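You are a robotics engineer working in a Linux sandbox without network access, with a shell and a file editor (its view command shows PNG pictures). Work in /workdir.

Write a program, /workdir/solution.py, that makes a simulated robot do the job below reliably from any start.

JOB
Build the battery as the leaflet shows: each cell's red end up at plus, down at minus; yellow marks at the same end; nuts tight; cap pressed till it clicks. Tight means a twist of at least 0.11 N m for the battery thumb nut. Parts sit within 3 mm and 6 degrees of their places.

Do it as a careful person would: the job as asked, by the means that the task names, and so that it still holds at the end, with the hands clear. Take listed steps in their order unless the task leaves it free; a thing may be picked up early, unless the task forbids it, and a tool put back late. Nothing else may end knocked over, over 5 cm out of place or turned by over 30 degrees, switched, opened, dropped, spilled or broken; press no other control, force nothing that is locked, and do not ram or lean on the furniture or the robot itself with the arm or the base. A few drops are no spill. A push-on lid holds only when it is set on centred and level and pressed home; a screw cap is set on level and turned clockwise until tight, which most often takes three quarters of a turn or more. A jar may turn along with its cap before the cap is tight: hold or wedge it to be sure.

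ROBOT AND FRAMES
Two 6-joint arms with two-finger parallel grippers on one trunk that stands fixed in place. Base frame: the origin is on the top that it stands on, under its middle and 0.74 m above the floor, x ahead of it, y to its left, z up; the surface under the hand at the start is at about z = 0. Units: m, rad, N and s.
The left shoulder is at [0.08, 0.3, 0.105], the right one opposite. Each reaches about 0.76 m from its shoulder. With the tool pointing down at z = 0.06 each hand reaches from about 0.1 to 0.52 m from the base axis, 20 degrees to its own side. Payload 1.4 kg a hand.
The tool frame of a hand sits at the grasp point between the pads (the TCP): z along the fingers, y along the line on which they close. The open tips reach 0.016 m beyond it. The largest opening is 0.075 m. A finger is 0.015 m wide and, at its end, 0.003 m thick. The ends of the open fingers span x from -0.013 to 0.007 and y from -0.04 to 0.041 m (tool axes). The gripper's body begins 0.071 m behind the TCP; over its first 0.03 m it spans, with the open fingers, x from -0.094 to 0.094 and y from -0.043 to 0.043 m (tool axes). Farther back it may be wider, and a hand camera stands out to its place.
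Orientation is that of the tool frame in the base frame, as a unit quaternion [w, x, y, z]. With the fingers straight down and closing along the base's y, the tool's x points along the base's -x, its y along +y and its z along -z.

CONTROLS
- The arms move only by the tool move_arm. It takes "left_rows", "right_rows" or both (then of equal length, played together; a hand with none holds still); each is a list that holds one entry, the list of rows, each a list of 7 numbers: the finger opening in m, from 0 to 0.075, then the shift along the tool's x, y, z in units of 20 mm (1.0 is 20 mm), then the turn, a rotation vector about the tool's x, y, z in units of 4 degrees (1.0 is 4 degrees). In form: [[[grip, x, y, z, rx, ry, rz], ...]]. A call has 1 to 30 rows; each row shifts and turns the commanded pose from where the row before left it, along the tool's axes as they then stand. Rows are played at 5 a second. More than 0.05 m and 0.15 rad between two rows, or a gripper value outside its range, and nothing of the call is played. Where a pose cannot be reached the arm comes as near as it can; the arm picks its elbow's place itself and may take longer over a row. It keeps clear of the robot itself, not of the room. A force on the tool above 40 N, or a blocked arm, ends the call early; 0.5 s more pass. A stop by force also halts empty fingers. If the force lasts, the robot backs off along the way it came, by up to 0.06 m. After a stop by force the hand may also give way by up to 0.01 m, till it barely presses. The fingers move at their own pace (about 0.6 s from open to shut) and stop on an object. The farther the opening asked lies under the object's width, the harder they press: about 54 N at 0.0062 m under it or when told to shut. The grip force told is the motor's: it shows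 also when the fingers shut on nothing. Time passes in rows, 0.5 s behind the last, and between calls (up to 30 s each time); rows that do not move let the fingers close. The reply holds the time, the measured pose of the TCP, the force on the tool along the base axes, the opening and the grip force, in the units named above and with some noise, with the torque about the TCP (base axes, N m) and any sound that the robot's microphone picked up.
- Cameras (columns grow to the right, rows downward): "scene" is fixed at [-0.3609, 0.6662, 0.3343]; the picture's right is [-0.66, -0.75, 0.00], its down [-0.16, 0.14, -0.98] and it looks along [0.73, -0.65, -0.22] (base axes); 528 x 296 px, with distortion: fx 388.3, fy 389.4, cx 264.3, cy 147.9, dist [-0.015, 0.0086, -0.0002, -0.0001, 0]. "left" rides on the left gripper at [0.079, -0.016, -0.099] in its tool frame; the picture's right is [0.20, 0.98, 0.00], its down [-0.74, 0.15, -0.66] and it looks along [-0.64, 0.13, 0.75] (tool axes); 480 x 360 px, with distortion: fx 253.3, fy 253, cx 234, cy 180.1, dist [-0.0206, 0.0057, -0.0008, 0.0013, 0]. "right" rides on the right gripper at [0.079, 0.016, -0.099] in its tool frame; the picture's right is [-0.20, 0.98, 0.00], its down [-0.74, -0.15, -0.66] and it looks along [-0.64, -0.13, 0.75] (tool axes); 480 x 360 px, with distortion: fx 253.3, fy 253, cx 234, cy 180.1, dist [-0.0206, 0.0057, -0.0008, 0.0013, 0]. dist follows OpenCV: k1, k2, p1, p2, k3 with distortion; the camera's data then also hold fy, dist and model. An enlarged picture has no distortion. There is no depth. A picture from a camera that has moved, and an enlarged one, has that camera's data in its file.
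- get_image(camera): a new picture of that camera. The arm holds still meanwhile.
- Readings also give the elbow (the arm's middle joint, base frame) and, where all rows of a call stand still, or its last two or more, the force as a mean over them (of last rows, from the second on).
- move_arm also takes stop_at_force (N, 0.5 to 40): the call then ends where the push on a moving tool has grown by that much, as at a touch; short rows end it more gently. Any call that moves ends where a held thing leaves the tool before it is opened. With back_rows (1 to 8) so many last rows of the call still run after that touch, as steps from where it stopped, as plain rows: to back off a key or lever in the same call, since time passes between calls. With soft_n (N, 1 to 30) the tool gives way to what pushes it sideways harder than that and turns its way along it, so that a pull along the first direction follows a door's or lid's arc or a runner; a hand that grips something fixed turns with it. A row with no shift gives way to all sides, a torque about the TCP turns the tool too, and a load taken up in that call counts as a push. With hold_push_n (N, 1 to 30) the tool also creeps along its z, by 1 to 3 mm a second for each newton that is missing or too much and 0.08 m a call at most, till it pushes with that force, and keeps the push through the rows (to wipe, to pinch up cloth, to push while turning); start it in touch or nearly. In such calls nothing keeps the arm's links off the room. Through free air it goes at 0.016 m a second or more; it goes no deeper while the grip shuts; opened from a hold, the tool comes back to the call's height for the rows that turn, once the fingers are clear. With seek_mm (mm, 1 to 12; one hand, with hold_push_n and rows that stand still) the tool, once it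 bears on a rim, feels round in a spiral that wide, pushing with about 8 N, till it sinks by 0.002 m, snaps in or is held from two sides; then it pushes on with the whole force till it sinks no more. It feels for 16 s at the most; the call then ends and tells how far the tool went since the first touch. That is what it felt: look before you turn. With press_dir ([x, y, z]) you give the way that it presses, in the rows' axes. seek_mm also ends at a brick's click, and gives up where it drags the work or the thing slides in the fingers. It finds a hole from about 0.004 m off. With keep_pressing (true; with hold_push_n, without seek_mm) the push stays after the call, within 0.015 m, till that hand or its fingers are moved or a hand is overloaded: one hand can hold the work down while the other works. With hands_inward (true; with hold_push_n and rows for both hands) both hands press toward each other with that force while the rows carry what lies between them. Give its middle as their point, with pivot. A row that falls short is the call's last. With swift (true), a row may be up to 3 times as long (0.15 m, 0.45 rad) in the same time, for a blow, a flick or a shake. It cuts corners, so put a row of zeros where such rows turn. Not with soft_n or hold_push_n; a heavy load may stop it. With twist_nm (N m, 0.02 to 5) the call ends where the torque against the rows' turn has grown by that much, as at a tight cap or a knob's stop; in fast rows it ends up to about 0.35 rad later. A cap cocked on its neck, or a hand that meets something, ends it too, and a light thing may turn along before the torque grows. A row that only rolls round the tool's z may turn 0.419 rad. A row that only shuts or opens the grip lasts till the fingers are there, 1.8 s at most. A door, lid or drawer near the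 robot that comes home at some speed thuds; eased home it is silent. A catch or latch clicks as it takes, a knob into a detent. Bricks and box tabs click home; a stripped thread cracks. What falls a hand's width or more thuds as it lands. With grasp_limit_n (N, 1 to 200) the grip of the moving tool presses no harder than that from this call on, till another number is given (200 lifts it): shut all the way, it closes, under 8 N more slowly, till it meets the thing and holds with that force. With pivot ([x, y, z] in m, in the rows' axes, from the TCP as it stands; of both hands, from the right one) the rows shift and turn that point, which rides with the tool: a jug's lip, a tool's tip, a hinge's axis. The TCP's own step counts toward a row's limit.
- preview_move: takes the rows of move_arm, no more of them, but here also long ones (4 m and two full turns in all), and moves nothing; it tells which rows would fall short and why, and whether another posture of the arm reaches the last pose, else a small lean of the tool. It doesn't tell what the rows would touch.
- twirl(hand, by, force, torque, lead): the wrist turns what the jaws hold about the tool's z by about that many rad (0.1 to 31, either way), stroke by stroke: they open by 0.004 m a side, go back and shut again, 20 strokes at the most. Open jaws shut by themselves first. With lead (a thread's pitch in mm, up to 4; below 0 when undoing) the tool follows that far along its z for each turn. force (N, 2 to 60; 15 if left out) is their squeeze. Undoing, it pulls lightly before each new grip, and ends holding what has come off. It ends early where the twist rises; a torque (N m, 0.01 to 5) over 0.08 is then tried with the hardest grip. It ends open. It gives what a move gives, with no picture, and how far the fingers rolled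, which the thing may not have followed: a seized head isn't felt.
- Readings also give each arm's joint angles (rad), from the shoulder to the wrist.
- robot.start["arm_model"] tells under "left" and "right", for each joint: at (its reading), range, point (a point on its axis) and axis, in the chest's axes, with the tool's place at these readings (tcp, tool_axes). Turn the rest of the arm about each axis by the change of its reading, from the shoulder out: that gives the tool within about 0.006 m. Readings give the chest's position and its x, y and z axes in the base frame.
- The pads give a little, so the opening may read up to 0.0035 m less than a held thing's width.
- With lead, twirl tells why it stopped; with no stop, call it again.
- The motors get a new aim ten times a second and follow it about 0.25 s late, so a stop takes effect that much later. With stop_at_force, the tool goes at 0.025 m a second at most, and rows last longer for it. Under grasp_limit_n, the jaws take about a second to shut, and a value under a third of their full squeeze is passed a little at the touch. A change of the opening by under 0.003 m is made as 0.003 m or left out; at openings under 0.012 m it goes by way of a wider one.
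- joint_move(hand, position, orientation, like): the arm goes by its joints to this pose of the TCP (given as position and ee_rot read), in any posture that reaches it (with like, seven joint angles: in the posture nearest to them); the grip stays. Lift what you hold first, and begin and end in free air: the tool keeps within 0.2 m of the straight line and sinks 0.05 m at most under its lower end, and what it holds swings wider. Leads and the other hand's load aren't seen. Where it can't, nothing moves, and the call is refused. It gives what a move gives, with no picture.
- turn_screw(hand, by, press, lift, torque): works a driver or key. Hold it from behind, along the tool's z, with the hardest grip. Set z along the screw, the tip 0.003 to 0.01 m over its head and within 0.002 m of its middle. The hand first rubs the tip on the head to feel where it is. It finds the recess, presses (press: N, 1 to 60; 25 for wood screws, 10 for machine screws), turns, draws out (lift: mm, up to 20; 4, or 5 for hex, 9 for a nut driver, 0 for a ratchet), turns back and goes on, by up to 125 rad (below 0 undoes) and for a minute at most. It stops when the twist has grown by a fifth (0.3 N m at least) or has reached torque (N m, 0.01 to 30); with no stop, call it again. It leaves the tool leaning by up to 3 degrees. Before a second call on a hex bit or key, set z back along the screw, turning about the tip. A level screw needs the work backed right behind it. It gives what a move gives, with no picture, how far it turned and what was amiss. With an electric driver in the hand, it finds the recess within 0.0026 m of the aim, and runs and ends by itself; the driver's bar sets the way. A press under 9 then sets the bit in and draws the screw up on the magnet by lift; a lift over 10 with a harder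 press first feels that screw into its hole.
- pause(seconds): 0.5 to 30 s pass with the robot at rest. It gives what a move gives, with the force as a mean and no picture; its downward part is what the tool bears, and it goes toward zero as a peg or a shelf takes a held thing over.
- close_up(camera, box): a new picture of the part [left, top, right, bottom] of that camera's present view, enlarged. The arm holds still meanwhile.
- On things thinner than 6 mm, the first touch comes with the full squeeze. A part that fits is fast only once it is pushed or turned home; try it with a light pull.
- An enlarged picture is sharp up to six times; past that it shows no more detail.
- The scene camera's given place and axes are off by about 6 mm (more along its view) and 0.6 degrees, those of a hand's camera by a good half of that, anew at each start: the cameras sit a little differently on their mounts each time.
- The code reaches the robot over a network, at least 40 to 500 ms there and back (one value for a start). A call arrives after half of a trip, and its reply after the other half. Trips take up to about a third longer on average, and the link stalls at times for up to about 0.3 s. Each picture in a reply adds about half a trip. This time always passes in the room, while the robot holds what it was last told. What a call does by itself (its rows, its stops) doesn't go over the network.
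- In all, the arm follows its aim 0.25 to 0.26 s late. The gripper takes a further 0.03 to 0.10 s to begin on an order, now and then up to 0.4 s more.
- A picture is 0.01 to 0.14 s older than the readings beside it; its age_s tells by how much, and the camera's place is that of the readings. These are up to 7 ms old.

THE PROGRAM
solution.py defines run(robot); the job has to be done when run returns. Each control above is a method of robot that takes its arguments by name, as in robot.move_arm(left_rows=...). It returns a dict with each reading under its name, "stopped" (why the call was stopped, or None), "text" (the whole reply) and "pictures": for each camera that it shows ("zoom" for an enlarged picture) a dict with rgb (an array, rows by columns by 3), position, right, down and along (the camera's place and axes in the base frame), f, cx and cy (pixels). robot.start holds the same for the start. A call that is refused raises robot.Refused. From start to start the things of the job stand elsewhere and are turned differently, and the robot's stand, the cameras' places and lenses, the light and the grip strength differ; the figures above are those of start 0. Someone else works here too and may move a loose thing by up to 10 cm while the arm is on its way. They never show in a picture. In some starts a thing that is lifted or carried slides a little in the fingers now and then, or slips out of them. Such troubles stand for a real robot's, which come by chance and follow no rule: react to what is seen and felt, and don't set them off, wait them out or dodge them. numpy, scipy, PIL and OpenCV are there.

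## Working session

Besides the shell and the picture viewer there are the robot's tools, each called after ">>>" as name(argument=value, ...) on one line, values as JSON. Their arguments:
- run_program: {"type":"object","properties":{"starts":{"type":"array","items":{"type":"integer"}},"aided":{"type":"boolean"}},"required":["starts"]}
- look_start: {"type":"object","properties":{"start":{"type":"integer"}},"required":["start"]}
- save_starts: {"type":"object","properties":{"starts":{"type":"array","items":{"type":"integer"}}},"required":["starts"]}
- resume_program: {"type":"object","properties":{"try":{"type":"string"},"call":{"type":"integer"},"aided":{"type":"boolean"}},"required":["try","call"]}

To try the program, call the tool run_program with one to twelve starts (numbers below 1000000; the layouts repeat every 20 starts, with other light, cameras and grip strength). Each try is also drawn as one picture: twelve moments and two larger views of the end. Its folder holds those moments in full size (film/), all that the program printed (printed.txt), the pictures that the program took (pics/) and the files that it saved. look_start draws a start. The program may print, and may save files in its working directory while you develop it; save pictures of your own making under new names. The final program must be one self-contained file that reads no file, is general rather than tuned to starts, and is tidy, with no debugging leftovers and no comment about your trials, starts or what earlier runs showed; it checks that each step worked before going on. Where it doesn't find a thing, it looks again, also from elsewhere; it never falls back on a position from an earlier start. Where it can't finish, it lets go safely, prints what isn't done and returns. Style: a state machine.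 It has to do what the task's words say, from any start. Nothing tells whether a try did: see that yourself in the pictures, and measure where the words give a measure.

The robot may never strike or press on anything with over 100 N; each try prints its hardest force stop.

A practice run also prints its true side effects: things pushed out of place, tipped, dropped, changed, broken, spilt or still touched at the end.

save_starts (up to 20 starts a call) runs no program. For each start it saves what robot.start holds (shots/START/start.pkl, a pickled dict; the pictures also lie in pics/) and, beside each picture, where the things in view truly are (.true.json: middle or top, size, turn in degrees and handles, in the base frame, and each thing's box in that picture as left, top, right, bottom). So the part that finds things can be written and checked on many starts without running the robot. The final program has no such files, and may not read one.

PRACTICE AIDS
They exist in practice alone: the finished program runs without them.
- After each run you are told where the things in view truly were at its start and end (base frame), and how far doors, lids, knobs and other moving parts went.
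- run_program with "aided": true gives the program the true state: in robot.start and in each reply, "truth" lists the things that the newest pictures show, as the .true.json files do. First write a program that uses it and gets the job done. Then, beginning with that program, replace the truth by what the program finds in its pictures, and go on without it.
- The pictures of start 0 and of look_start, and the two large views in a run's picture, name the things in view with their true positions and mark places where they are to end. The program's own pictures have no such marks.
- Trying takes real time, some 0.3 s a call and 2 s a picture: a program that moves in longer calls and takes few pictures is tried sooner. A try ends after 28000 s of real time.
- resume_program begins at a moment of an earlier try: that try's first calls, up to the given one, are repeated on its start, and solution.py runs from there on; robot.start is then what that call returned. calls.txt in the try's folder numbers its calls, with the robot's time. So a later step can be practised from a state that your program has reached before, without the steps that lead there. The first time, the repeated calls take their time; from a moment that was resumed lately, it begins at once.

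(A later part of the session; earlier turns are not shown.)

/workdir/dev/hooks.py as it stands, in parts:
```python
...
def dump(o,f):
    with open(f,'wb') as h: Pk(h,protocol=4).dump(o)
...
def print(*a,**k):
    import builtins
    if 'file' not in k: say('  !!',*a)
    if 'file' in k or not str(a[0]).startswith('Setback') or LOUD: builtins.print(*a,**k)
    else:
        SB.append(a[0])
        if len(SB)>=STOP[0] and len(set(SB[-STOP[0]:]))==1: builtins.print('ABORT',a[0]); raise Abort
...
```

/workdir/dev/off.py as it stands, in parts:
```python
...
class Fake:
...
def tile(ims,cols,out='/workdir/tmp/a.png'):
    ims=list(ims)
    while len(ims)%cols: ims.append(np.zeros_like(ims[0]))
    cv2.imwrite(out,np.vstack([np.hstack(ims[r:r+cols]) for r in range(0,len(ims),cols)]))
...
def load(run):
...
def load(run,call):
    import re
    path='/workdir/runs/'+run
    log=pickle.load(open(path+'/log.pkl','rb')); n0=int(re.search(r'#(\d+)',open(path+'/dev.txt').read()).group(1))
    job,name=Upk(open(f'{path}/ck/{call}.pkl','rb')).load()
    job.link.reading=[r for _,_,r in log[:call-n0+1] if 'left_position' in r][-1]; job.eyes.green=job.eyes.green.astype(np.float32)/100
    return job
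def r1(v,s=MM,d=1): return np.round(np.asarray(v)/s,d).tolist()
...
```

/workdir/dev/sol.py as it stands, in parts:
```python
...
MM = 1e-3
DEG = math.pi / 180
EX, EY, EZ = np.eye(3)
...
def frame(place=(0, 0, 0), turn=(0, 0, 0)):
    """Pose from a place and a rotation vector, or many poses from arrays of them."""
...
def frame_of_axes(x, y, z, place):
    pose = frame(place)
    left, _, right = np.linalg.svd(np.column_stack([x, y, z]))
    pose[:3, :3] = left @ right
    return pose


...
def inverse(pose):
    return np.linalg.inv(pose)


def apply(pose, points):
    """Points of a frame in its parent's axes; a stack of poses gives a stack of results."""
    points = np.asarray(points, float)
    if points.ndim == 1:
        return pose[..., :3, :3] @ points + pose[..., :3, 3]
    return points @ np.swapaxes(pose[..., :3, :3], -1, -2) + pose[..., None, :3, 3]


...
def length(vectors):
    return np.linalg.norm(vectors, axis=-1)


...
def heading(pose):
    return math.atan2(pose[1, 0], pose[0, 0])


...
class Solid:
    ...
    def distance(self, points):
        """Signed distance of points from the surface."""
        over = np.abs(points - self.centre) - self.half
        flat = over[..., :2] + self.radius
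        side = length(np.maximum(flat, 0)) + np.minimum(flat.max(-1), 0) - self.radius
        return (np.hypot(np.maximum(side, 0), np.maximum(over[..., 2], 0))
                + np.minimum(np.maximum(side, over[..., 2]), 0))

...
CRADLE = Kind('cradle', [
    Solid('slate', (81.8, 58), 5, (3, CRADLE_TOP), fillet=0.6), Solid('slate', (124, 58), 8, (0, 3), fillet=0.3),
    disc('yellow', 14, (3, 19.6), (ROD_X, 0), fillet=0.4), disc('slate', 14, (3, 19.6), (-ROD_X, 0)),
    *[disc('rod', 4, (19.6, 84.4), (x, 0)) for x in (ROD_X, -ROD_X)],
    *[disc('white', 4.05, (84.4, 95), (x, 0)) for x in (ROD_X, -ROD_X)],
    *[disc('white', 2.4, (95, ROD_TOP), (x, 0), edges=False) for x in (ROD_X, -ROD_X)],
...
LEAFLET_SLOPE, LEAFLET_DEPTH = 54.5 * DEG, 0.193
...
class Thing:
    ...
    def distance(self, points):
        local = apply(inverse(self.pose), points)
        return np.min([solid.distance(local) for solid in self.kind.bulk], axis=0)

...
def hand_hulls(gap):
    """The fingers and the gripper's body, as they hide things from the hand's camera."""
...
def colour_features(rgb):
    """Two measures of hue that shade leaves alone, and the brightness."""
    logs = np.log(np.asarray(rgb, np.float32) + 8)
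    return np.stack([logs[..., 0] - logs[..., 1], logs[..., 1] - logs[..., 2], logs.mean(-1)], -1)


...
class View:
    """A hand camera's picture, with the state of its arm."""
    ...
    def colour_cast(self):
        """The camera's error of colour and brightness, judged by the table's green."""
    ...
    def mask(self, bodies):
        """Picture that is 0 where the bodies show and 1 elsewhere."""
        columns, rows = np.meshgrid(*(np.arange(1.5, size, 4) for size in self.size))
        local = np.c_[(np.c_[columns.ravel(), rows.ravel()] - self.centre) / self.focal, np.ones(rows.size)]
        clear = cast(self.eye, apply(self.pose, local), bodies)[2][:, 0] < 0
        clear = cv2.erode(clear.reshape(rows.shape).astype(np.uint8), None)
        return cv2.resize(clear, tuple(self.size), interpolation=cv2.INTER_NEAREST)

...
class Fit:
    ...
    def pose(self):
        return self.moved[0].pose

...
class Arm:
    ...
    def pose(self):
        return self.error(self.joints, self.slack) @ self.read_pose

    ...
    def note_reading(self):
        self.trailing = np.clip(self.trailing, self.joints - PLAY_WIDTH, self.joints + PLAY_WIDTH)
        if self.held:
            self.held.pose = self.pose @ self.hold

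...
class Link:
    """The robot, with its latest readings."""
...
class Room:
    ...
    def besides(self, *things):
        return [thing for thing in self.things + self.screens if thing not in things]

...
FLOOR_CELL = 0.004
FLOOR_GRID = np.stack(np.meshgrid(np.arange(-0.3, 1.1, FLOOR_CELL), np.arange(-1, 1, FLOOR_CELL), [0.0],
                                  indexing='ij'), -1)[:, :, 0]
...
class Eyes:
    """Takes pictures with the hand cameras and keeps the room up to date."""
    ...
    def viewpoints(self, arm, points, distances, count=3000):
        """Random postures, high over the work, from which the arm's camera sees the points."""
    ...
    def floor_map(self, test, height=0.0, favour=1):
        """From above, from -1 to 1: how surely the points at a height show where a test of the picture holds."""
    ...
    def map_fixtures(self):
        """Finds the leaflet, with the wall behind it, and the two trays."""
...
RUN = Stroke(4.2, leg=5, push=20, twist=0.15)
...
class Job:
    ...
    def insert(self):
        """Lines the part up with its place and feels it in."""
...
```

```bash
cd /workdir; sed -n 95,287p src/s2_shapes.py; cat dev/off.py; grep -m1 stock -A1 runs/062_start103/dev.txt | cut -c1-600
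```

```text
                for _ in range(3):
                    out = np.array([math.cos(bearing + hand * math.pi / 2),
                                    math.sin(bearing + hand * math.pi / 2), 0])
                    pivot = self.centre + np.sign(out) * (self.half - self.radius) + self.radius * out
                    bearing = math.atan2(*(eye - pivot)[1::-1])
                points.append(pivot + np.outer(heights, EZ))
                across.append(np.tile(out, (count, 1)))
        return np.vstack(points), np.vstack(across)


class Hull:
    """Convex body that only hides what lies behind it."""

    def __init__(self, corners, margin):
        planes = ConvexHull(corners).equations
        self.normals, self.offsets = planes[:, :3], margin - planes[:, 3]
        self.centre = corners.mean(0)
        self.reach = length(corners - self.centre).max() + 2 * margin
        self.colour = COLOUR_INDEX['finger']


def disc(colour, diameter, z, at=(0, 0), **options):
    return Solid(colour, (diameter, diameter), diameter / 2, z, at, **options)


def layer(z, number=1):
    return z, z + 0.02 * number


class Kind:
    """A sort of thing: its solids, the coloured spots that give it away and how it can lie.

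    Of a thing that is told by its top alone, only the colours that are open to the sky count.
    """

    def __init__(self, name, solids, anchors, symmetry=1, lies=(), by_top=False):
        self.name, self.solids, self.symmetry = name, solids, symmetry
        self.bulk = [solid for solid in solids if not solid.is_mark]
        self.low = np.min([solid.centre - solid.half for solid in self.bulk], axis=0)
        self.high = np.max([solid.centre + solid.half for solid in self.bulk], axis=0)
        self.middle = (self.low + self.high) / 2
        self.radius = length(self.high - self.middle)
        self.corners = np.stack(np.meshgrid(*np.c_[self.low, self.high]), -1).reshape(-1, 3)
        self.anchors = [(COLOUR_INDEX[colour], np.array(place) * MM, area * MM * MM)
                        for colour, place, area in anchors]
        pitch = length(self.high - self.low) / 28
        rows = []
        for solid in solids:
            step = solid.half[:2].min() / 6 if solid.is_mark else pitch
            points, normals = solid.skin(step)
            bare = np.all([other.distance(points + 1e-5 * normals) > 0 for other in solids], axis=0)
            rows.append(np.c_[points, normals, np.tile((solid.colour, step ** 2), (len(points), 1))][bare])
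        rows = np.vstack(rows)
        if by_top:
            above = rows[:, :3] + np.arange(1, 100, 3)[:, None, None] * MM * EZ
            rows = rows[(rows[:, 5] > 0) & np.all([solid.distance(above) > 0 for solid in self.bulk], axis=(0, 1))]
        self.patches = []
        for colour in np.unique(rows[:, 6]):
            own = rows[rows[:, 6] == colour]
            weight = own[:, 7].sum() ** 0.3
            own = own[RANDOM.permutation(len(own))[:120]]
            self.patches.append((int(colour), own[:, :3], own[:, 3:6], weight))
        self.hull = np.vstack([points for solid in self.bulk for points in (
            solid.skin(max(pitch * 1.5, 7 * MM))[0], *(solid.rim[::3] + up * solid.half[2] * EZ for up in (1, -1)))])
        self.rests = [self.resting(frame(turn=np.array(turn) * DEG)) for turn in ((0, 0, 0), *lies)]

    def alike(self, pose, like):
        """The pose turned, as the thing's symmetry allows, to be nearest to another one."""
        angle = heading(inverse(pose) @ like)
        if self.symmetry:
            angle = round(angle * self.symmetry / (2 * math.pi)) * 2 * math.pi / self.symmetry
        return pose @ spin(angle)

    def resting(self, turn):
        """The turned thing with its middle over the origin and its lowest point at z = 0."""
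        middle = apply(turn, self.middle)
        return shifted(turn, (-middle[0], -middle[1], -apply(turn, self.hull)[:, 2].min()))


ROD_X, ROD_TOP, CRADLE_TOP = 52, 96, 32
POCKETS = [(0, 12.5), (0, -12.5), (-25, 12.5), (-25, -12.5), (25, 12.5), (25, -12.5)]


def is_plus(pocket):
    """The red rings, as the leaflet has them with the yellow end towards +x."""
    return (pocket[0] == 0) == (pocket[1] > 0)


CRADLE = Kind('cradle', [
    Solid('slate', (81.8, 58), 5, (3, CRADLE_TOP), fillet=0.6), Solid('slate', (124, 58), 8, (0, 3), fillet=0.3),
    disc('yellow', 14, (3, 19.6), (ROD_X, 0), fillet=0.4), disc('slate', 14, (3, 19.6), (-ROD_X, 0)),
    *[disc('rod', 4, (19.6, 84.4), (x, 0)) for x in (ROD_X, -ROD_X)],
    *[disc('white', 4.05, (84.4, 95), (x, 0)) for x in (ROD_X, -ROD_X)],
    *[disc('white', 2.4, (95, ROD_TOP), (x, 0), edges=False) for x in (ROD_X, -ROD_X)],
    *[disc('red' if is_plus(at) else 'white', 25.2, layer(CRADLE_TOP), at) for at in POCKETS],
    *[disc('dark', 21.6, layer(CRADLE_TOP, 2), at, edges=False) for at in POCKETS]],
    anchors=[('red', (0, 12.5, CRADLE_TOP), 120), ('yellow', (ROD_X, 0, 14), 250)])
CELL = Kind('cell', [
    disc('green', 21.3, (0, 58), fillet=0.45), disc('red', 21.22, (58, 70), fillet=0.75),
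    disc('steel', 8, layer(70), edges=False), disc('steel', 17.6, layer(-0.02), edges=False)],
    anchors=[('red', (0, 0, 66), 400)], symmetry=0,
    lies=[(0, 90, 0), (180, 0, 0)])
HOLDER = Kind('top holder', [
    Solid('grey', (124, 58), 8.2, (0, 14), fillet=0.6),
    *[disc('yellow', 10, layer(14), (47, y)) for y in (17, -17)],
    *[disc('dark', 4.6, layer(14), (x, 0)) for x in (ROD_X, -ROD_X)],
    *[Solid('shade', (39.4, 12.4), 0, layer(14), (-12.5, y)) for y in (12.5, -12.5)],
    Solid('shade', (17.4, 43.4), 0, layer(14), (22, 0))],
    anchors=[('yellow', (47, 17, 14), 78)])
BAR = Kind('link bar', [
    Solid('orange', (26, 11), 1, (2, 10), fillet=1), Solid('copper', (37.6, 10.8), 0.5, (0, 2.4), fillet=0.4)],
    anchors=[('orange', (0, 0, 6), 380)], symmetry=2, lies=[(90, 0, 0), (180, 0, 0)])
BLOCK = Kind('terminal block', [
    Solid('yellow', (8.1, 15.5), 1.5, (9.5, 22), fillet=0.85), Solid('board', (15.5, 41.7), 0.6, (0, 9.5), fillet=0.6),
    *[disc('steel', 5.4, layer(9.5), (0, y), edges=False) for y in (15, -15)]],
    anchors=[('yellow', (0, 0, 17), 200)], symmetry=2, lies=[(0, 90, 0)])
COVER = Kind('cover', [
    Solid('blue', (124, 58), 8.2, (0, 10), fillet=0.8), Solid('dark', (10.4, 18.4), 0, layer(10), (22, 0)),
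    *[disc('navy', 4.7, layer(10), (x, 0)) for x in (ROD_X, -ROD_X)]],
    anchors=[('blue', (0, 0, 8), 7000)])
NUT = Kind('thumb nut', [
    disc('mirror', 17, (0, 12), edges=False), disc('steel', 17.4, layer(12)), disc('dark', 3.8, layer(12, 2))],
    anchors=[('steel', (0, 0, 11), 230), ('dark', (0, 0, 12), 11)], symmetry=0, lies=[(0, 90, 0)])
CAP = Kind('dust cap', [Solid('red', (14, 22), 2, (0, 13), fillet=1)],
           anchors=[('red', (0, 0, 6.5), 380)], symmetry=2, lies=[(0, 90, 0), (90, 0, 0)])
KIT_TRAY = Kind('kit tray', [
    Solid('beige', (260, 220), 10, (0, 4)),
    *[Solid('beige', (244, 3.5), 0, (4, 10), (0, y)) for y in (108.2, -108.2)],
    *[Solid('beige', (3.5, 204), 0, (4, 10), (x, 0)) for x in (128.2, -128.2)],
    *[disc('beige', 6, (4, 10), (x, y), edges=False) for x in (125, -125) for y in (105, -105)]],
    anchors=[], symmetry=2)
CELL_TRAY = Kind('cell tray', [Solid('beige', (190, 150), 10, (0, 10)),
                               Solid('beige', (150, 100), 10, (10, 20), edges=False)], anchors=[], symmetry=2)
LEAFLET = Kind('leaflet', [Solid('paper', (325, 420), 0, (-150, 0), (162.5, 0))], anchors=[])
WALL = Kind('wall', [Solid('paper', (300, 3000), 0, (0, 1500), (150, 0))], anchors=[])
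LEAFLET_SLOPE, LEAFLET_DEPTH = 54.5 * DEG, 0.193
TRAY_FLOOR = 4 * MM


class Thing:
    def __init__(self, kind, pose):
        self.kind, self.pose = kind, pose

    @property
    def middle(self):
        return apply(self.pose, self.kind.middle)

    def distance(self, points):
        local = apply(inverse(self.pose), points)
        return np.min([solid.distance(local) for solid in self.kind.bulk], axis=0)

    def overlaps(self, other):
        core = (self.kind.hull + self.kind.middle) / 2
        return other.distance(apply(self.pose, core)).min() < 0


# A finger by height: the tool's z, its back and front edge in x, and its thickness.
FINGER = np.array([(16, -6, 7, 3), (7, -13, 7, 4.6), (-13, -32, 7, 7), (-33, -55, 7, 13),
                   (-55, -100, 7, 21)]) * MM
TIP_Z = FINGER[0, 0]
FULL_GAP = 0.075


def hand_hulls(gap):
    """The fingers and the gripper's body, as they hide things from the hand's camera."""
    hulls = []
    for hand in (1, -1):
        levels = [[(x, hand * (gap / 2 + y), z) for x in (back, front) for y in (0, thickness)]
                  for z, back, front, thickness in FINGER]
        hulls += [Hull(np.vstack(levels[i:j]), 0.7 * MM) for i, j in ((0, 3), (2, 5))]
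    body = [(x, y, z) for x in (-0.105, 0.008) for y in (-0.065, 0.065) for z in (-0.054, -0.095)]
    return hulls + [Hull(np.array(body), 2 * MM)]


def hand_spheres(gap):
    """Spheres (x, y, z, radius) that fill the hand and its camera."""
    spheres = []
    for z in np.r_[14.5:0:-3.5, -2:-20:-5, -24:-55:-9] * MM:
        back, front, thickness = (np.interp(-z, -FINGER[:, 0], FINGER[:, k]) for k in (1, 2, 3))
        radius = thickness / 2
        for x in np.linspace(back + radius, front - radius, 2 + int((front - back) / (1.5 * thickness))):
            spheres += [(x, hand * (gap / 2 + radius), z, radius) for hand in (1, -1)]
    spheres += [(x, y, z, 0.011) for x in np.linspace(-0.096, -0.002, 7)
                for y in np.linspace(-0.038, 0.038, 6) for z in (-0.066, -0.088)]
    spheres += [(x, y, -0.111, 0.02) for x, y in ((0.082, 0.014), (0.082, -0.014), (0.045, 0), (0.01, 0))]
    return np.array(spheres)


# The room that the robot keeps free round its hand when it nears itself, as spheres.
HAND_BULK = np.array([(-0.002, 0, -0.005, 0.025), (-0.025, 0, -0.065, 0.088), (-0.075, 0, -0.075, 0.04),
                      (0.08, 0, -0.11, 0.035), (0.025, 0, -0.115, 0.03)])


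"""offline helpers"""
import sys,pickle,glob,time
sys.path.insert(0,'/workdir/dev')
from sol import *
import sol
np.set_printoptions(precision=4,suppress=True,linewidth=170)
class Fake:
    Refused=KeyError
    def __init__(s,start): s.start=start
def replay(path):
    """link and the views of a run"""
    log=pickle.load(open(path+'/log.pkl','rb')); link=Link(Fake(log[0][2])); views=[]
    for n,k,r in log[1:]:
        if 'left_position' in r:
            link.reading=r
            for a in link.arms: a.note_reading()
        if n=='close_up' and k['camera']!='scene' and 'pictures' in r:
            v=View(link.arms[k['camera']=='right'],r['pictures']['zoom']); v.raw=r['pictures']['zoom']['rgb']; v.truth=r.get('truth'); views.append(v)
    return link,views,log
def draw(view,things,others=(),sc=2,im=None,col=(255,0,255)):
    if im is None: im=cv2.resize(np.ascontiguousarray(view.raw[...,::-1]),None,fx=sc,fy=sc,interpolation=cv2.INTER_CUBIC)
    if things:
        p=view.edges(list(things),list(others))[0]
        for u in view.project(p)[0]: cv2.circle(im,tuple(np.round((u+.5)*sc-.5).astype(int)),1 if sc>1.5 else 0,col,-1)
    return im
def tile(ims,cols,out='/workdir/tmp/a.png'):
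    ims=list(ims)
    while len(ims)%cols: ims.append(np.zeros_like(ims[0]))
    cv2.imwrite(out,np.vstack([np.hstack(ims[r:r+cols]) for r in range(0,len(ims),cols)]))
KINDS={k.name:k for k in vars(sol).values() if isinstance(k,Kind)}
TN={'cell cradle':CRADLE,'round cell':CELL,'link bar':BAR,'top holder':HOLDER,'terminal block':BLOCK,'battery cover':COVER,'battery thumb nut':NUT,'dust cap':CAP,'cell tray':CELL_TRAY,'battery kit tray':KIT_TRAY}
def load(run):
    path='/workdir/runs/'+run; link,views,log=replay(path); out=pickle.load(open(path+'/out.pkl','rb'))
    for a,e in zip(link.arms,out['errors']): a.errors=e
    for v in views: v.settle()
    room=Room(link.arms); ts=[Thing(KINDS[n],p) for n,p in out['things']]
    room.things=[t for t in ts if t.kind not in (LEAFLET,WALL)]; room.screens=[t for t in ts if t.kind in (LEAFLET,WALL)]
    room.doubt=.005; eyes=Eyes(link,room); eyes.wide_views=[v for v in views if v.focal<260]
    T={}
    for n,k,r in log:
        for t in r.get('truth') or []: T[t['name'],tuple(np.round(t['centre'],2))]=t
    T=[t for t in T.values() if t['name'] in TN]
    c=[t for t in T if 'cradle' in t['name']][0]
    A=room.of_kind(CRADLE)[0].pose@inverse(frame((*c['centre'][:2],0),(0,0,c['yaw']*DEG)))
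    truth=[]
    for t in T:
        k=TN[t['name']]; R=spin(t['yaw']*DEG)
        if t['tilt']>60: R=R@frame(turn=(0,math.pi/2,0))
        th=Thing(k,A@frame(t['centre'])@R@frame(-k.middle)); th.t=t; truth.append(th)
    return link,room,eyes,views,truth
def crop(v,things,others=(),size=360,margin=1.25,extra=None):
    """overlay of edge points (green = matched, magenta = not) round the things"""
    P=np.vstack([apply(t.pose,t.kind.corners) for t in things[:1]]); px=v.project(P)[0]; c=(px.min(0)+px.max(0))/2; w=np.ptp(px,axis=0).max()*margin; s=size/w
    M=np.array([[s,0,size/2-s*c[0]],[0,s,size/2-s*c[1]]]); im=cv2.warpAffine(np.ascontiguousarray(v.raw[...,::-1]),M,(size,size),flags=cv2.INTER_CUBIC)
    f=Fit(list(things),[v],list(others),frame(),spread(1,1),windows=()); r=f.measure(v,list(others),.6*MM); p=v.edges(list(things),list(others))[0]
    for u,row in zip(v.project(p)[0]@M[:,:2].T+M[:,2],r):
        cv2.circle(im,tuple(np.round(u).astype(int)),1,(0,255,255) if abs(row[7])<3*row[9] and row[8]>.25 else (255,0,255),-1)
    return im
class Upk(pickle.Unpickler):
    def persistent_load(s,p): return KINDS[p[1]] if p[0]=='kind' else STEPS[p[1]] if p[0]=='step' else getattr(sol,p[1]) if p[0]=='class' else None
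def load(run,call):
    import re
    path='/workdir/runs/'+run
    log=pickle.load(open(path+'/log.pkl','rb')); n0=int(re.search(r'#(\d+)',open(path+'/dev.txt').read()).group(1))
    job,name=Upk(open(f'{path}/ck/{call}.pkl','rb')).load()
    job.link.reading=[r for _,_,r in log[:call-n0+1] if 'left_position' in r][-1]; job.eyes.green=job.eyes.green.astype(np.float32)/100
    return job
def r1(v,s=MM,d=1): return np.round(np.asarray(v)/s,d).tolist()
TRUE={'cell':'round cell','top holder':'top holder','link bar':'link bar','terminal block':'terminal block','cover':'battery cover','thumb nut':'battery thumb nut','dust cap':'dust cap','cradle':'cell cradle'}
def saved_views(run):
    """(call, view, moved things, others, truth, gap)"""
    import re
    path='/workdir/runs/'+run
    log=pickle.load(open(path+'/log.pkl','rb')); n0=int(re.search(r'#(\d+)',open(path+'/dev.txt').read()).group(1)); V=pickle.load(open(path+'/views.pkl','rb'))
    tints={}
    for w in V:
        n,k,r=log[w[0]-n0]; p=r['pictures']['zoom']
        v=View.__new__(View); v.tool,v.pose=w[2:4]; v.eye=v.pose[:3,3]; v.hand=hand_hulls(w[4]); v.focal,v.centre=p['f'],np.array([p['cx'],p['cy']]); v.size=np.array(p['rgb'].shape[1::-1])
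        v.arm=tints.setdefault(k['camera'],Fake(None)); v.arm.__dict__.setdefault('tint',np.zeros(3,np.float32))
        v.raw=p['rgb']; v.rgb=cv2.GaussianBlur(p['rgb'].astype(np.float32),(0,0),.7); v.features=colour_features(v.rgb); v.features-=v.colour_cast(); v.maps={}; v.free=v.mask([(v.tool,v.hand)])
        yield w[0],v,[Thing(KINDS[a],b) for a,b,m in w[5] if m],[Thing(KINDS[a],b) for a,b,m in w[5] if not m],r.get('truth'),w[4]
take_stock #73 t137 r162 
   stock cradle(300,108,48)0.76 tray(292,-123,5)0.00 tray(291,344,10)0.00 holder(261,-71,11)0.89 cover(351,-73,9)0.66 block(362,-194,16)0.88 bar(286,-229,9)0.83 cap(342,-238,10)0.98 nut(205,-89,9)0.87 nut(412,-173,7)0.97 cell(295,335,39)0.90 cell(269,287,39)0.86 cell(268,402,39)0.83 cell(242,343,39)0.86 cell(329,287,39)0.75 cell(329,403,39)0.84 bar(141,-209,5)1.00 lacking []
```

```bash
cd /workdir; cat dev/vw.py; python3 dev/vw.py 062_start103 777 804; ls runs/062_start103/pics | head -80 | tr '\n' ' '
```

```text
"""vw.py RUN call... : pictures with the fitted edges"""
import sys; sys.path.insert(0,'/workdir/dev')
from off import *
import re
run=sys.argv[1]; path='/workdir/runs/'+run
log=pickle.load(open(path+'/log.pkl','rb')); n0=int(re.search(r'#(\d+)',open(path+'/dev.txt').read()).group(1)); V=pickle.load(open(path+'/views.pkl','rb'))
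ims=[]
for c in map(int,sys.argv[2:]):
    n,k,r=log[c-n0]; p=r['pictures']['zoom']; im=np.ascontiguousarray(p['rgb'][...,::-1])
    vs=[v for v in V if v[0]==c]
    if vs:
        v=View.__new__(View); v.tool,v.pose=vs[-1][2:4]; v.eye=v.pose[:3,3]; v.hand=hand_hulls(vs[-1][4]); v.focal,v.centre=p['f'],np.array([p['cx'],p['cy']]); v.size=np.array([480,360])
        for w in vs:
            ts=[Thing(KINDS[a],b) for a,b,m in w[5] if m]; os_=[Thing(KINDS[a],b) for a,b,m in w[5] if not m]
            for u in v.project(v.edges(ts,os_)[0])[0]: cv2.circle(im,tuple(np.round(u).astype(int)),0 if len(ts)>1 else 1,(0,255,255) if w[1]=='cradle' else (255,0,255),-1)
    cv2.putText(im,str(c),(3,14),0,.5,(255,255,255),1); ims.append(im)
tile(ims,min(3,len(ims)) if len(ims)!=4 else 2)
000_left.json 000_left.png 000_right.json 000_right.png 000_scene.json 000_scene.png 002_zoom.json 002_zoom.png 004_zoom.json 004_zoom.png 007_zoom.json 007_zoom.png 011_zoom.json 011_zoom.png 013_zoom.json 013_zoom.png 015_zoom.json 015_zoom.png 020_zoom.json 020_zoom.png 022_zoom.json 022_zoom.png 023_zoom.json 023_zoom.png 026_zoom.json 026_zoom.png 027_zoom.json 027_zoom.png 029_zoom.json 029_zoom.png 030_zoom.json 030_zoom.png 034_zoom.json 034_zoom.png 035_zoom.json 035_zoom.png 038_zoom.json 038_zoom.png 039_zoom.json 039_zoom.png 042_zoom.json 042_zoom.png 043_zoom.json 043_zoom.png 047_zoom.json 047_zoom.png 048_zoom.json 048_zoom.png 051_zoom.json 051_zoom.png 052_zoom.json 052_zoom.png 054_zoom.json 054_zoom.png 055_zoom.json 055_zoom.png 059_zoom.json 059_zoom.png 060_zoom.json 060_zoom.png 062_zoom.json 062_zoom.png 063_zoom.json 063_zoom.png 066_zoom.json 066_zoom.png 067_zoom.json 067_zoom.png 071_zoom.json 071_zoom.png 072_zoom.json 072_zoom.png 075_zoom.json 075_zoom.png 076_zoom.json 076_zoom.png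 078_zoom.json 078_zoom.png 079_zoom.json 079_zoom.png 
```

View /workdir/tmp/a.png

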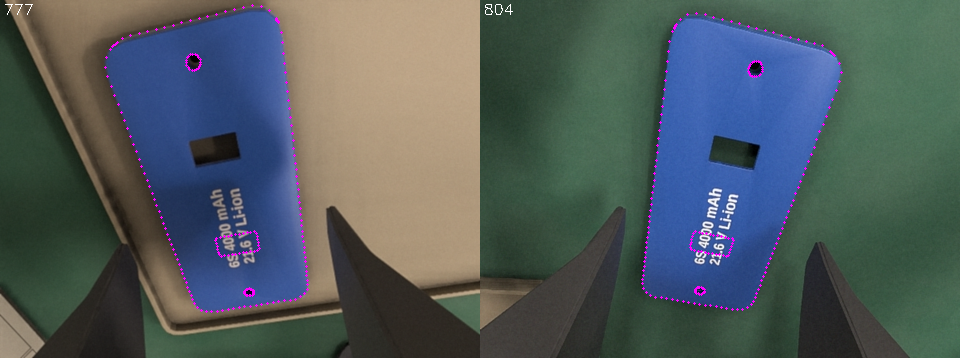

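```bash
cd /workdir; ls runs/062_start118/ck; cat > tmp/c1.py <<'E'
import sys; sys.path.insert(0,'/workdir/dev')
from off import *
for call in (16,33,84):
    job=load('062_start118',call); room=job.room; eyes=job.eyes
    print(call,[(t.kind.name,r1(t.pose[:3,3],d=0),round(heading(t.pose)/DEG)) for t in room.besides()],room.doubt)
    c=job.cradle; outline=apply(c.pose,CRADLE.corners)
    for arm in job.arms:
        print(arm.side,len(eyes.viewpoints(arm,outline,(0.2,max(.35,length(c.middle-arm.foot))))[0]))
E
python3 tmp/c1.py; python3 - <<'E'
import cv2,numpy as np,glob
fs=sorted(glob.glob('/workdir/runs/062_start118/pics/0[01]*_zoom.png'))[:6]
ims=[cv2.imread(f) for f in fs]; cv2.imwrite('/workdir/tmp/a.png',np.vstack([np.hstack(ims[:3]),np.hstack(ims[3:6])]))
E
```

```text
16.pkl
17.pkl
33.pkl
34.pkl
50.pkl
51.pkl
67.pkl
68.pkl
84.pkl
16 [('kit tray', [508.0, -348.0, 0.0], 51), ('cell tray', [188.0, -24.0, 0.0], 135), ('cradle', [335.0, -193.0, 10.0], 20), ('leaflet', [688.0, -248.0, 0.0], 60), ('wall', [784.0, -80.0, 0.0], 60)] 0.05
left 0
right 25
33 [('kit tray', [508.0, -352.0, 0.0], 48), ('cell tray', [188.0, -28.0, 0.0], 135), ('cradle', [331.0, -201.0, 3.0], 20), ('leaflet', [688.0, -248.0, 0.0], 60), ('wall', [784.0, -80.0, 0.0], 60)] 0.05
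left 0
right 26
84 [('kit tray', [508.0, -352.0, 0.0], 48), ('cell tray', [188.0, -24.0, 0.0], 135), ('cradle', [327.0, -205.0, -2.0], 20), ('leaflet', [696.0, -252.0, 0.0], 60), ('wall', [792.0, -84.0, 0.0], 60)] 0.05
left 0
right 33
```

View /workdir/tmp/a.png

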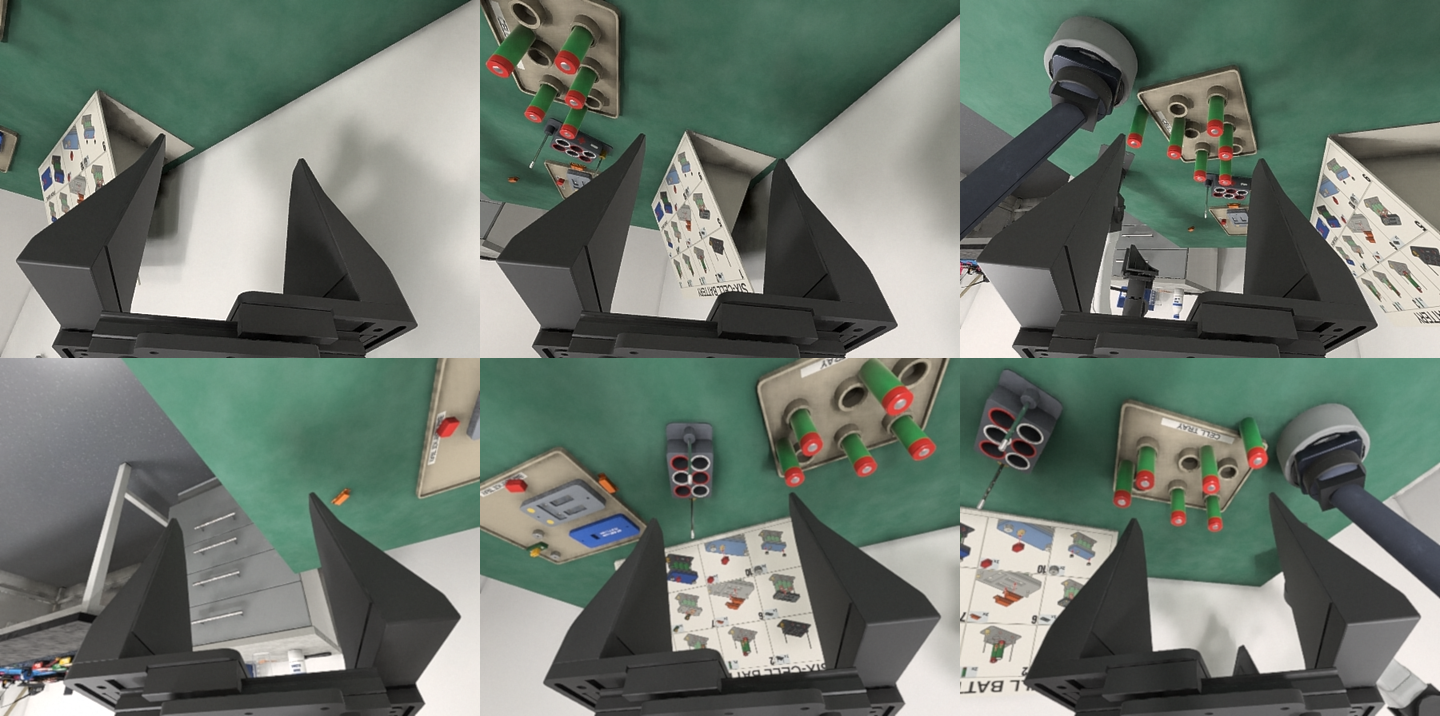

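```bash
cd /workdir; cat > tmp/m1.py <<'E'
"""m1.py RUN NCALLS : fixture maps"""
import sys; sys.path.insert(0,'/workdir/dev')
from off import *
def maps(run,ncalls,errors=None):
    log=pickle.load(open(f'/workdir/runs/{run}/log.pkl','rb')); link=Link(Fake(log[0][2])); room=Room(link.arms); eyes=Eyes(link,room); T={}
    for n,k,r in log:
        for t in r.get('truth') or []: T.setdefault(t['name'],t)
    for n,k,r in log[1:ncalls+1]:
        if 'left_position' in r:
            link.reading=r
            for a in link.arms: a.note_reading()
        if n=='close_up' and k['box'][2]-k['box'][0]>=479: eyes.wide_views.append(View(link.arms[k['camera']=='right'],r['pictures']['zoom']))
    return eyes,T
if __name__=='__main__':
    eyes,T=maps(sys.argv[1],int(sys.argv[2])); print(len(eyes.wide_views),T.get('battery leaflet'))
    self=eyes; green=self.floor_map(View.shows_table); low=(self.floor_map(View.shows_table,0.12)>0.1)|(FLOOR_GRID[...,0]<.15)
    tall=np.where(low,-1,-self.floor_map(View.shows_table,0,3)).astype(np.float32); printed=self.floor_map(View.shows_print,0.06,2)
    eyes.map_fixtures(); ims=[]
    for m in (green,tall,printed):
        im=cv2.cvtColor(((m+1)*127).astype(np.uint8),cv2.COLOR_GRAY2BGR)
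        for t in eyes.room.besides():
            d=t.distance(FLOOR_GRID+.003*EZ); im[np.abs(d)<.003]=(0,0,255)
        t=T.get('battery leaflet')
        if t: cv2.circle(im,(int((t['centre'][1]+1)/FLOOR_CELL),int((t['centre'][0]+.3)/FLOOR_CELL)),4,(0,255,0),-1)
        ims.append(im[::-1,::-1])
    tile(ims,3)
E
python3 tmp/m1.py 062_start118 15
```

```text
6 None
```

View /workdir/tmp/a.png

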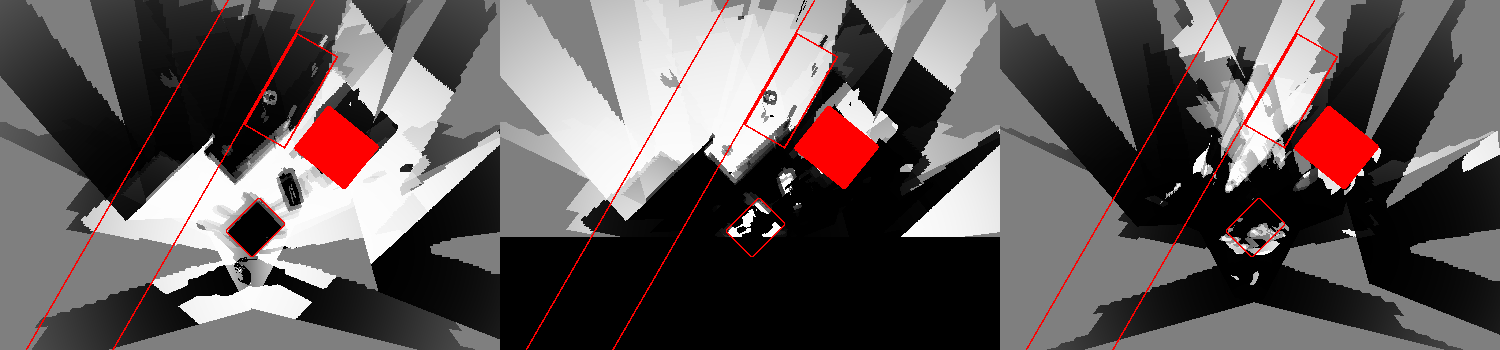

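```bash
cd /workdir; cat runs/062_start118/pics/002_zoom.json | cut -c1-600; echo; for d in runs/*; do n=$(ls $d/pics 2>/dev/null | grep -E "^0(02|04|06|07|1[0-6])_zoom.png" | wc -l); f=$(ls $d/pics 2>/dev/null| grep zoom.png | head -6 | cut -c1-3 | tr '\n' ' '); [ $n -ge 5 ] && echo -n "$(basename $d)[$f] "; done; echo; python3 - <<'E'
import json,glob
for n in range(20):
    T=[t for f in glob.glob(f'/workdir/shots/{n}/pics/*.true.json') for d in [json.load(open(f))] for t in (d if isinstance(d,list) else d.get('things',d.get('truth'))) if 'leaflet' in t['name']]
    print(n,T[0]['centre'] if T else None,T[0]['yaw'] if T else None,end='; ')
E
```

```text
{"position": [0.1002, 0.2777, 0.2854], "right": [-0.0196, 0.9974, -0.0688], "down": [0.4981, 0.0694, 0.8643], "along": [0.8669, -0.0173, -0.4981], "f": 246.8, "cx": 234.9, "cy": 178.7, "age_s": 0.03}

008_start16[002 004 007 010 013 015 ] 008_start7[002 004 007 011 013 015 ] 009_start16[002 004 007 010 013 015 ] 009_start19[002 005 007 011 013 016 ] 009_start5[002 004 007 010 013 015 ] 009_start9[002 004 007 011 013 015 ] 011_start5[002 004 007 010 013 015 ] 022_start0[002 004 007 011 013 015 ] 022_start3[002 005 007 011 014 016 ] 046_start1[002 004 007 011 013 015 ] 046_start16[002 004 007 010 013 015 ] 046_start6[002 005 007 011 013 016 ] 047_start1[002 004 007 011 013 015 ] 047_start10[002 004 007 011 013 015 ] 047_start16[002 004 007 010 013 015 ] 048_start22[002 005 007 011 013 016 ] 048_start23[002 004 007 011 013 016 ] 048_start24[002 004 007 011 013 015 ] 048_start27[002 004 007 011 013 015 ] 048_start28[002 004 007 011 013 016 ] 048_start65[002 004 007 011 013 016 ] 062_start100[002 004 007 011 013 015 ] 062_start103[002 004 007 011 013 015 ] 062_start106[002 005 007 011 013 016 ] 062_start109[002 004 007 011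 013 015 ] 062_start111[002 004 007 010 013 015 ] 062_start112[002 004 007 011 013 015 ] 062_start113[002 004 007 010 013 015 ] 062_start114[002 004 007 010 013 015 ] 062_start115[002 004 007 011 013 015 ] 062_start117[002 005 007 011 013 016 ] 062_start118[002 004 007 011 013 016 ] 062_start119[002 005 007 011 013 016 ] 
0 None None; 1 None None; 2 None None; 3 None None; 4 [0.507, 0.238, 0.133] -83.0; 5 None None; 6 None None; 7 [0.554, 0.191, 0.133] -88.0; 8 [0.535, 0.137, 0.133] -90.0; 9 [0.572, 0.087, 0.133] -93.0; 10 None None; 11 [0.565, 0.124, 0.133] -93.0; 12 None None; 13 [0.539, 0.062, 0.133] -88.0; 14 None None; 15 None None; 16 None None; 17 None None; 18 None None; 19 None None; 
```

```bash
cd /workdir; cat > tmp/m2.py <<'E'
"""survey views from saved pictures"""
import sys; sys.path.insert(0,'/workdir/dev')
from off import *
import json,os,re
START=pickle.load(open('/workdir/shots/0/start.pkl','rb'))
def survey(run,count=6):
    link=Link(Fake(START)); room=Room(link.arms); eyes=Eyes(link,room)
    fs=sorted(glob.glob(f'/workdir/runs/{run}/pics/0??_zoom.png'))[:count]
    for i,f in enumerate(fs):
        j=json.load(open(f[:-3]+'json')); rgb=cv2.imread(f)[...,::-1]; v=View.__new__(View); v.arm=link.arms[i>2]; v.settle=lambda:None
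        v.pose=frame_of_axes(j['right'],j['down'],j['along'],j['position']); v.tool=v.pose@inverse(v.arm.mount); v.eye=v.pose[:3,3]; v.hand=hand_hulls(.075); v.focal,v.centre=j['f'],np.array([j['cx'],j['cy']]); v.size=np.array([480,360])
        v.raw=rgb; v.rgb=cv2.GaussianBlur(rgb.astype(np.float32),(0,0),.7); v.features=colour_features(v.rgb); v.features-=v.colour_cast(); v.maps={}; v.free=v.mask([(v.tool,v.hand)]); eyes.wide_views.append(v)
    return eyes
RUNS='008_start16 008_start7 009_start19 009_start5 009_start9 022_start0 022_start3 046_start1 046_start16 046_start6 047_start10 047_start16 048_start22 048_start23 048_start24 048_start27 048_start28 048_start65'.split()+sorted(os.path.basename(d) for d in glob.glob('/workdir/runs/062_*'))
TRUE={4:(507,238,7),7:(554,191,2),8:(535,137,0),9:(572,87,-3),11:(565,124,-3),13:(539,62,2),3:(574,101,2),0:(563,82,6),12:(545,101,5)}
if __name__=='__main__':
  for run in (sys.argv[1:] or RUNS):
    e=survey(run); t0=time.time(); e.map_fixtures(); s=e.room.screens[1].pose@frame(-LEAFLET_DEPTH/2*EX); n=int(run.split('start')[1])%20
    est=np.r_[s[:2,3]/MM,heading(s)/DEG].round(); print(run,n,est,est-TRUE[n] if n in TRUE else '',[(*r1(t.pose[:2,3],d=0),round(heading(t.pose)/DEG)) for t in e.room.things],'%.1f'%(time.time()-t0),flush=True)
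E
python3 tmp/m2.py
```

```text
008_start16 16 [572. -68.  54.]  [(512.0, -372.0, 132), (176.0, -44.0, 135)] 3.7
008_start7 7 [604. 192.   0.] [50.  1. -2.] [(280.0, -168.0, 99), (352.0, 368.0, 87)] 3.5
009_start19 19 [584. 188.   2.]  [(316.0, -24.0, 90), (296.0, 472.0, 93)] 3.3
009_start5 5 [572. 156.  -8.]  [(300.0, -132.0, 90), (304.0, 340.0, 87)] 3.4
009_start9 9 [596.  92.  -2.] [24.  5.  1.] [(304.0, -220.0, 3), (308.0, 304.0, 87)] 3.4
022_start0 0 [588.  88.   8.] [25.  6.  2.] [(324.0, -132.0, 87), (292.0, 360.0, 99)] 3.4
022_start3 3 [584.  52.  -4.] [ 10. -49.  -6.] [(296.0, -124.0, 90), (308.0, 344.0, 81)] 3.5
046_start1 1 [608. 180.   6.]  [(308.0, -132.0, 99), (308.0, 364.0, 96)] 3.3
046_start16 16 [572. -72.  54.]  [(512.0, -372.0, 132), (176.0, -44.0, 135)] 3.2
046_start6 6 [564. 132.   0.]  [(304.0, -84.0, 87), (316.0, 376.0, 96)] 3.2
047_start10 10 [580. 108.  -2.]  [(296.0, -224.0, 99), (300.0, 260.0, 93)] 3.2
047_start16 16 [572. -68.  54.]  [(512.0, -372.0, 132), (176.0, -44.0, 135)] 3.3
048_start22 2 [556. 216.   6.]  [(284.0, -116.0, 99), (320.0, 444.0, 0)] 3.2
048_start23 3 [580.  52.  -2.] [  6. -49.  -4.] [(300.0, -128.0, 90), (308.0, 344.0, 87)] 3.2
048_start24 4 [528. 252.  10.] [21. 14.  3.] [(324.0, -136.0, 93), (296.0, 348.0, 96)] 3.3
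048_start27 7 [604. 200.   0.] [50.  9. -2.] [(280.0, -168.0, 99), (356.0, 320.0, 0)] 3.2
048_start28 8 [544. 156.   2.] [ 9. 19.  2.] [(264.0, -152.0, 93), (256.0, 348.0, 90)] 3.2
048_start65 5 [572. 164.  -8.]  [(300.0, -132.0, 87), (300.0, 336.0, 87)] 3.3
062_start100 0 [592.  92.   8.] [29. 10.  2.] [(316.0, -132.0, 93), (292.0, 340.0, 0)] 3.3
062_start103 3 [588.  56.  -6.] [ 14. -45.  -8.] [(296.0, -128.0, 90), (308.0, 340.0, 81)] 3.3
062_start106 6 [572. 140.   0.]  [(308.0, -84.0, 87), (316.0, 388.0, 96)] 3.3
062_start109 9 [592.  88.  -2.] [20.  1.  1.] [(296.0, -196.0, 87), (308.0, 296.0, 87)] 3.3
062_start111 11 [572. 156.   0.] [ 7. 32.  3.] [(308.0, -144.0, 96), (288.0, 372.0, 96)] 3.3
062_start112 12 [556.  80.   2.] [ 11. -21.  -3.] [(288.0, -136.0, 87), (300.0, 336.0, 93)] 3.1
062_start113 13 [580.  56.   0.] [41. -6. -2.] [(312.0, -184.0, 93), (316.0, 332.0, 0)] 3.3
062_start114 14 [536.  24.  -4.]  [(260.0, -140.0, 177), (260.0, 288.0, 87)] 3.3
062_start115 15 [556. 100.   6.]  [(300.0, -152.0, 87), (296.0, 348.0, 93)] 3.4
062_start117 17 [588. 208.   2.]  [(288.0, -84.0, 93), (284.0, 360.0, 0)] 3.4
062_start118 18 [644. -92.  48.]  [(512.0, -352.0, 48), (188.0, -28.0, 135)] 3.4
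062_start119 19 [576. 184.   2.]  [(312.0, -24.0, 93), (304.0, 472.0, 102)] 3.3
```

```bash
cd /workdir; cat > tmp/m3.py <<'E'
import sys; sys.path.insert(0,'/workdir/tmp')
from m2 import *
H=(0.03,0.06,0.11,0.19); out={}
for run in RUNS:
    e=survey(run); d=dict(green=e.floor_map(View.shows_table),g12=e.floor_map(View.shows_table,.12),g3=e.floor_map(View.shows_table,0,3))
    for h in H: d[h]=e.floor_map(View.shows_print,h,2); d[h,1]=e.floor_map(View.shows_print,h,1)
    out[run]={k:v.astype(np.float16) for k,v in d.items()}
pickle.dump(out,open('/workdir/tmp/maps.pkl','wb'))
E
python3 tmp/m3.py; cat > tmp/m4.py <<'E'
import sys; sys.path.insert(0,'/workdir/tmp')
from m2 import *
M=pickle.load(open('/workdir/tmp/maps.pkl','rb'))
ims=[]
for run in sys.argv[1:]:
    d=M[run]
    for k in ('green',(0.03,1),(0.11,1),(0.19,1)): ims.append(((d[k].astype(np.float32)+1)*127).astype(np.uint8)[::-1,::-1][:280,70:430])
tile(ims,4)
E
python3 tmp/m4.py 062_start118 047_start16 062_start103
```

```text
(no output)
```

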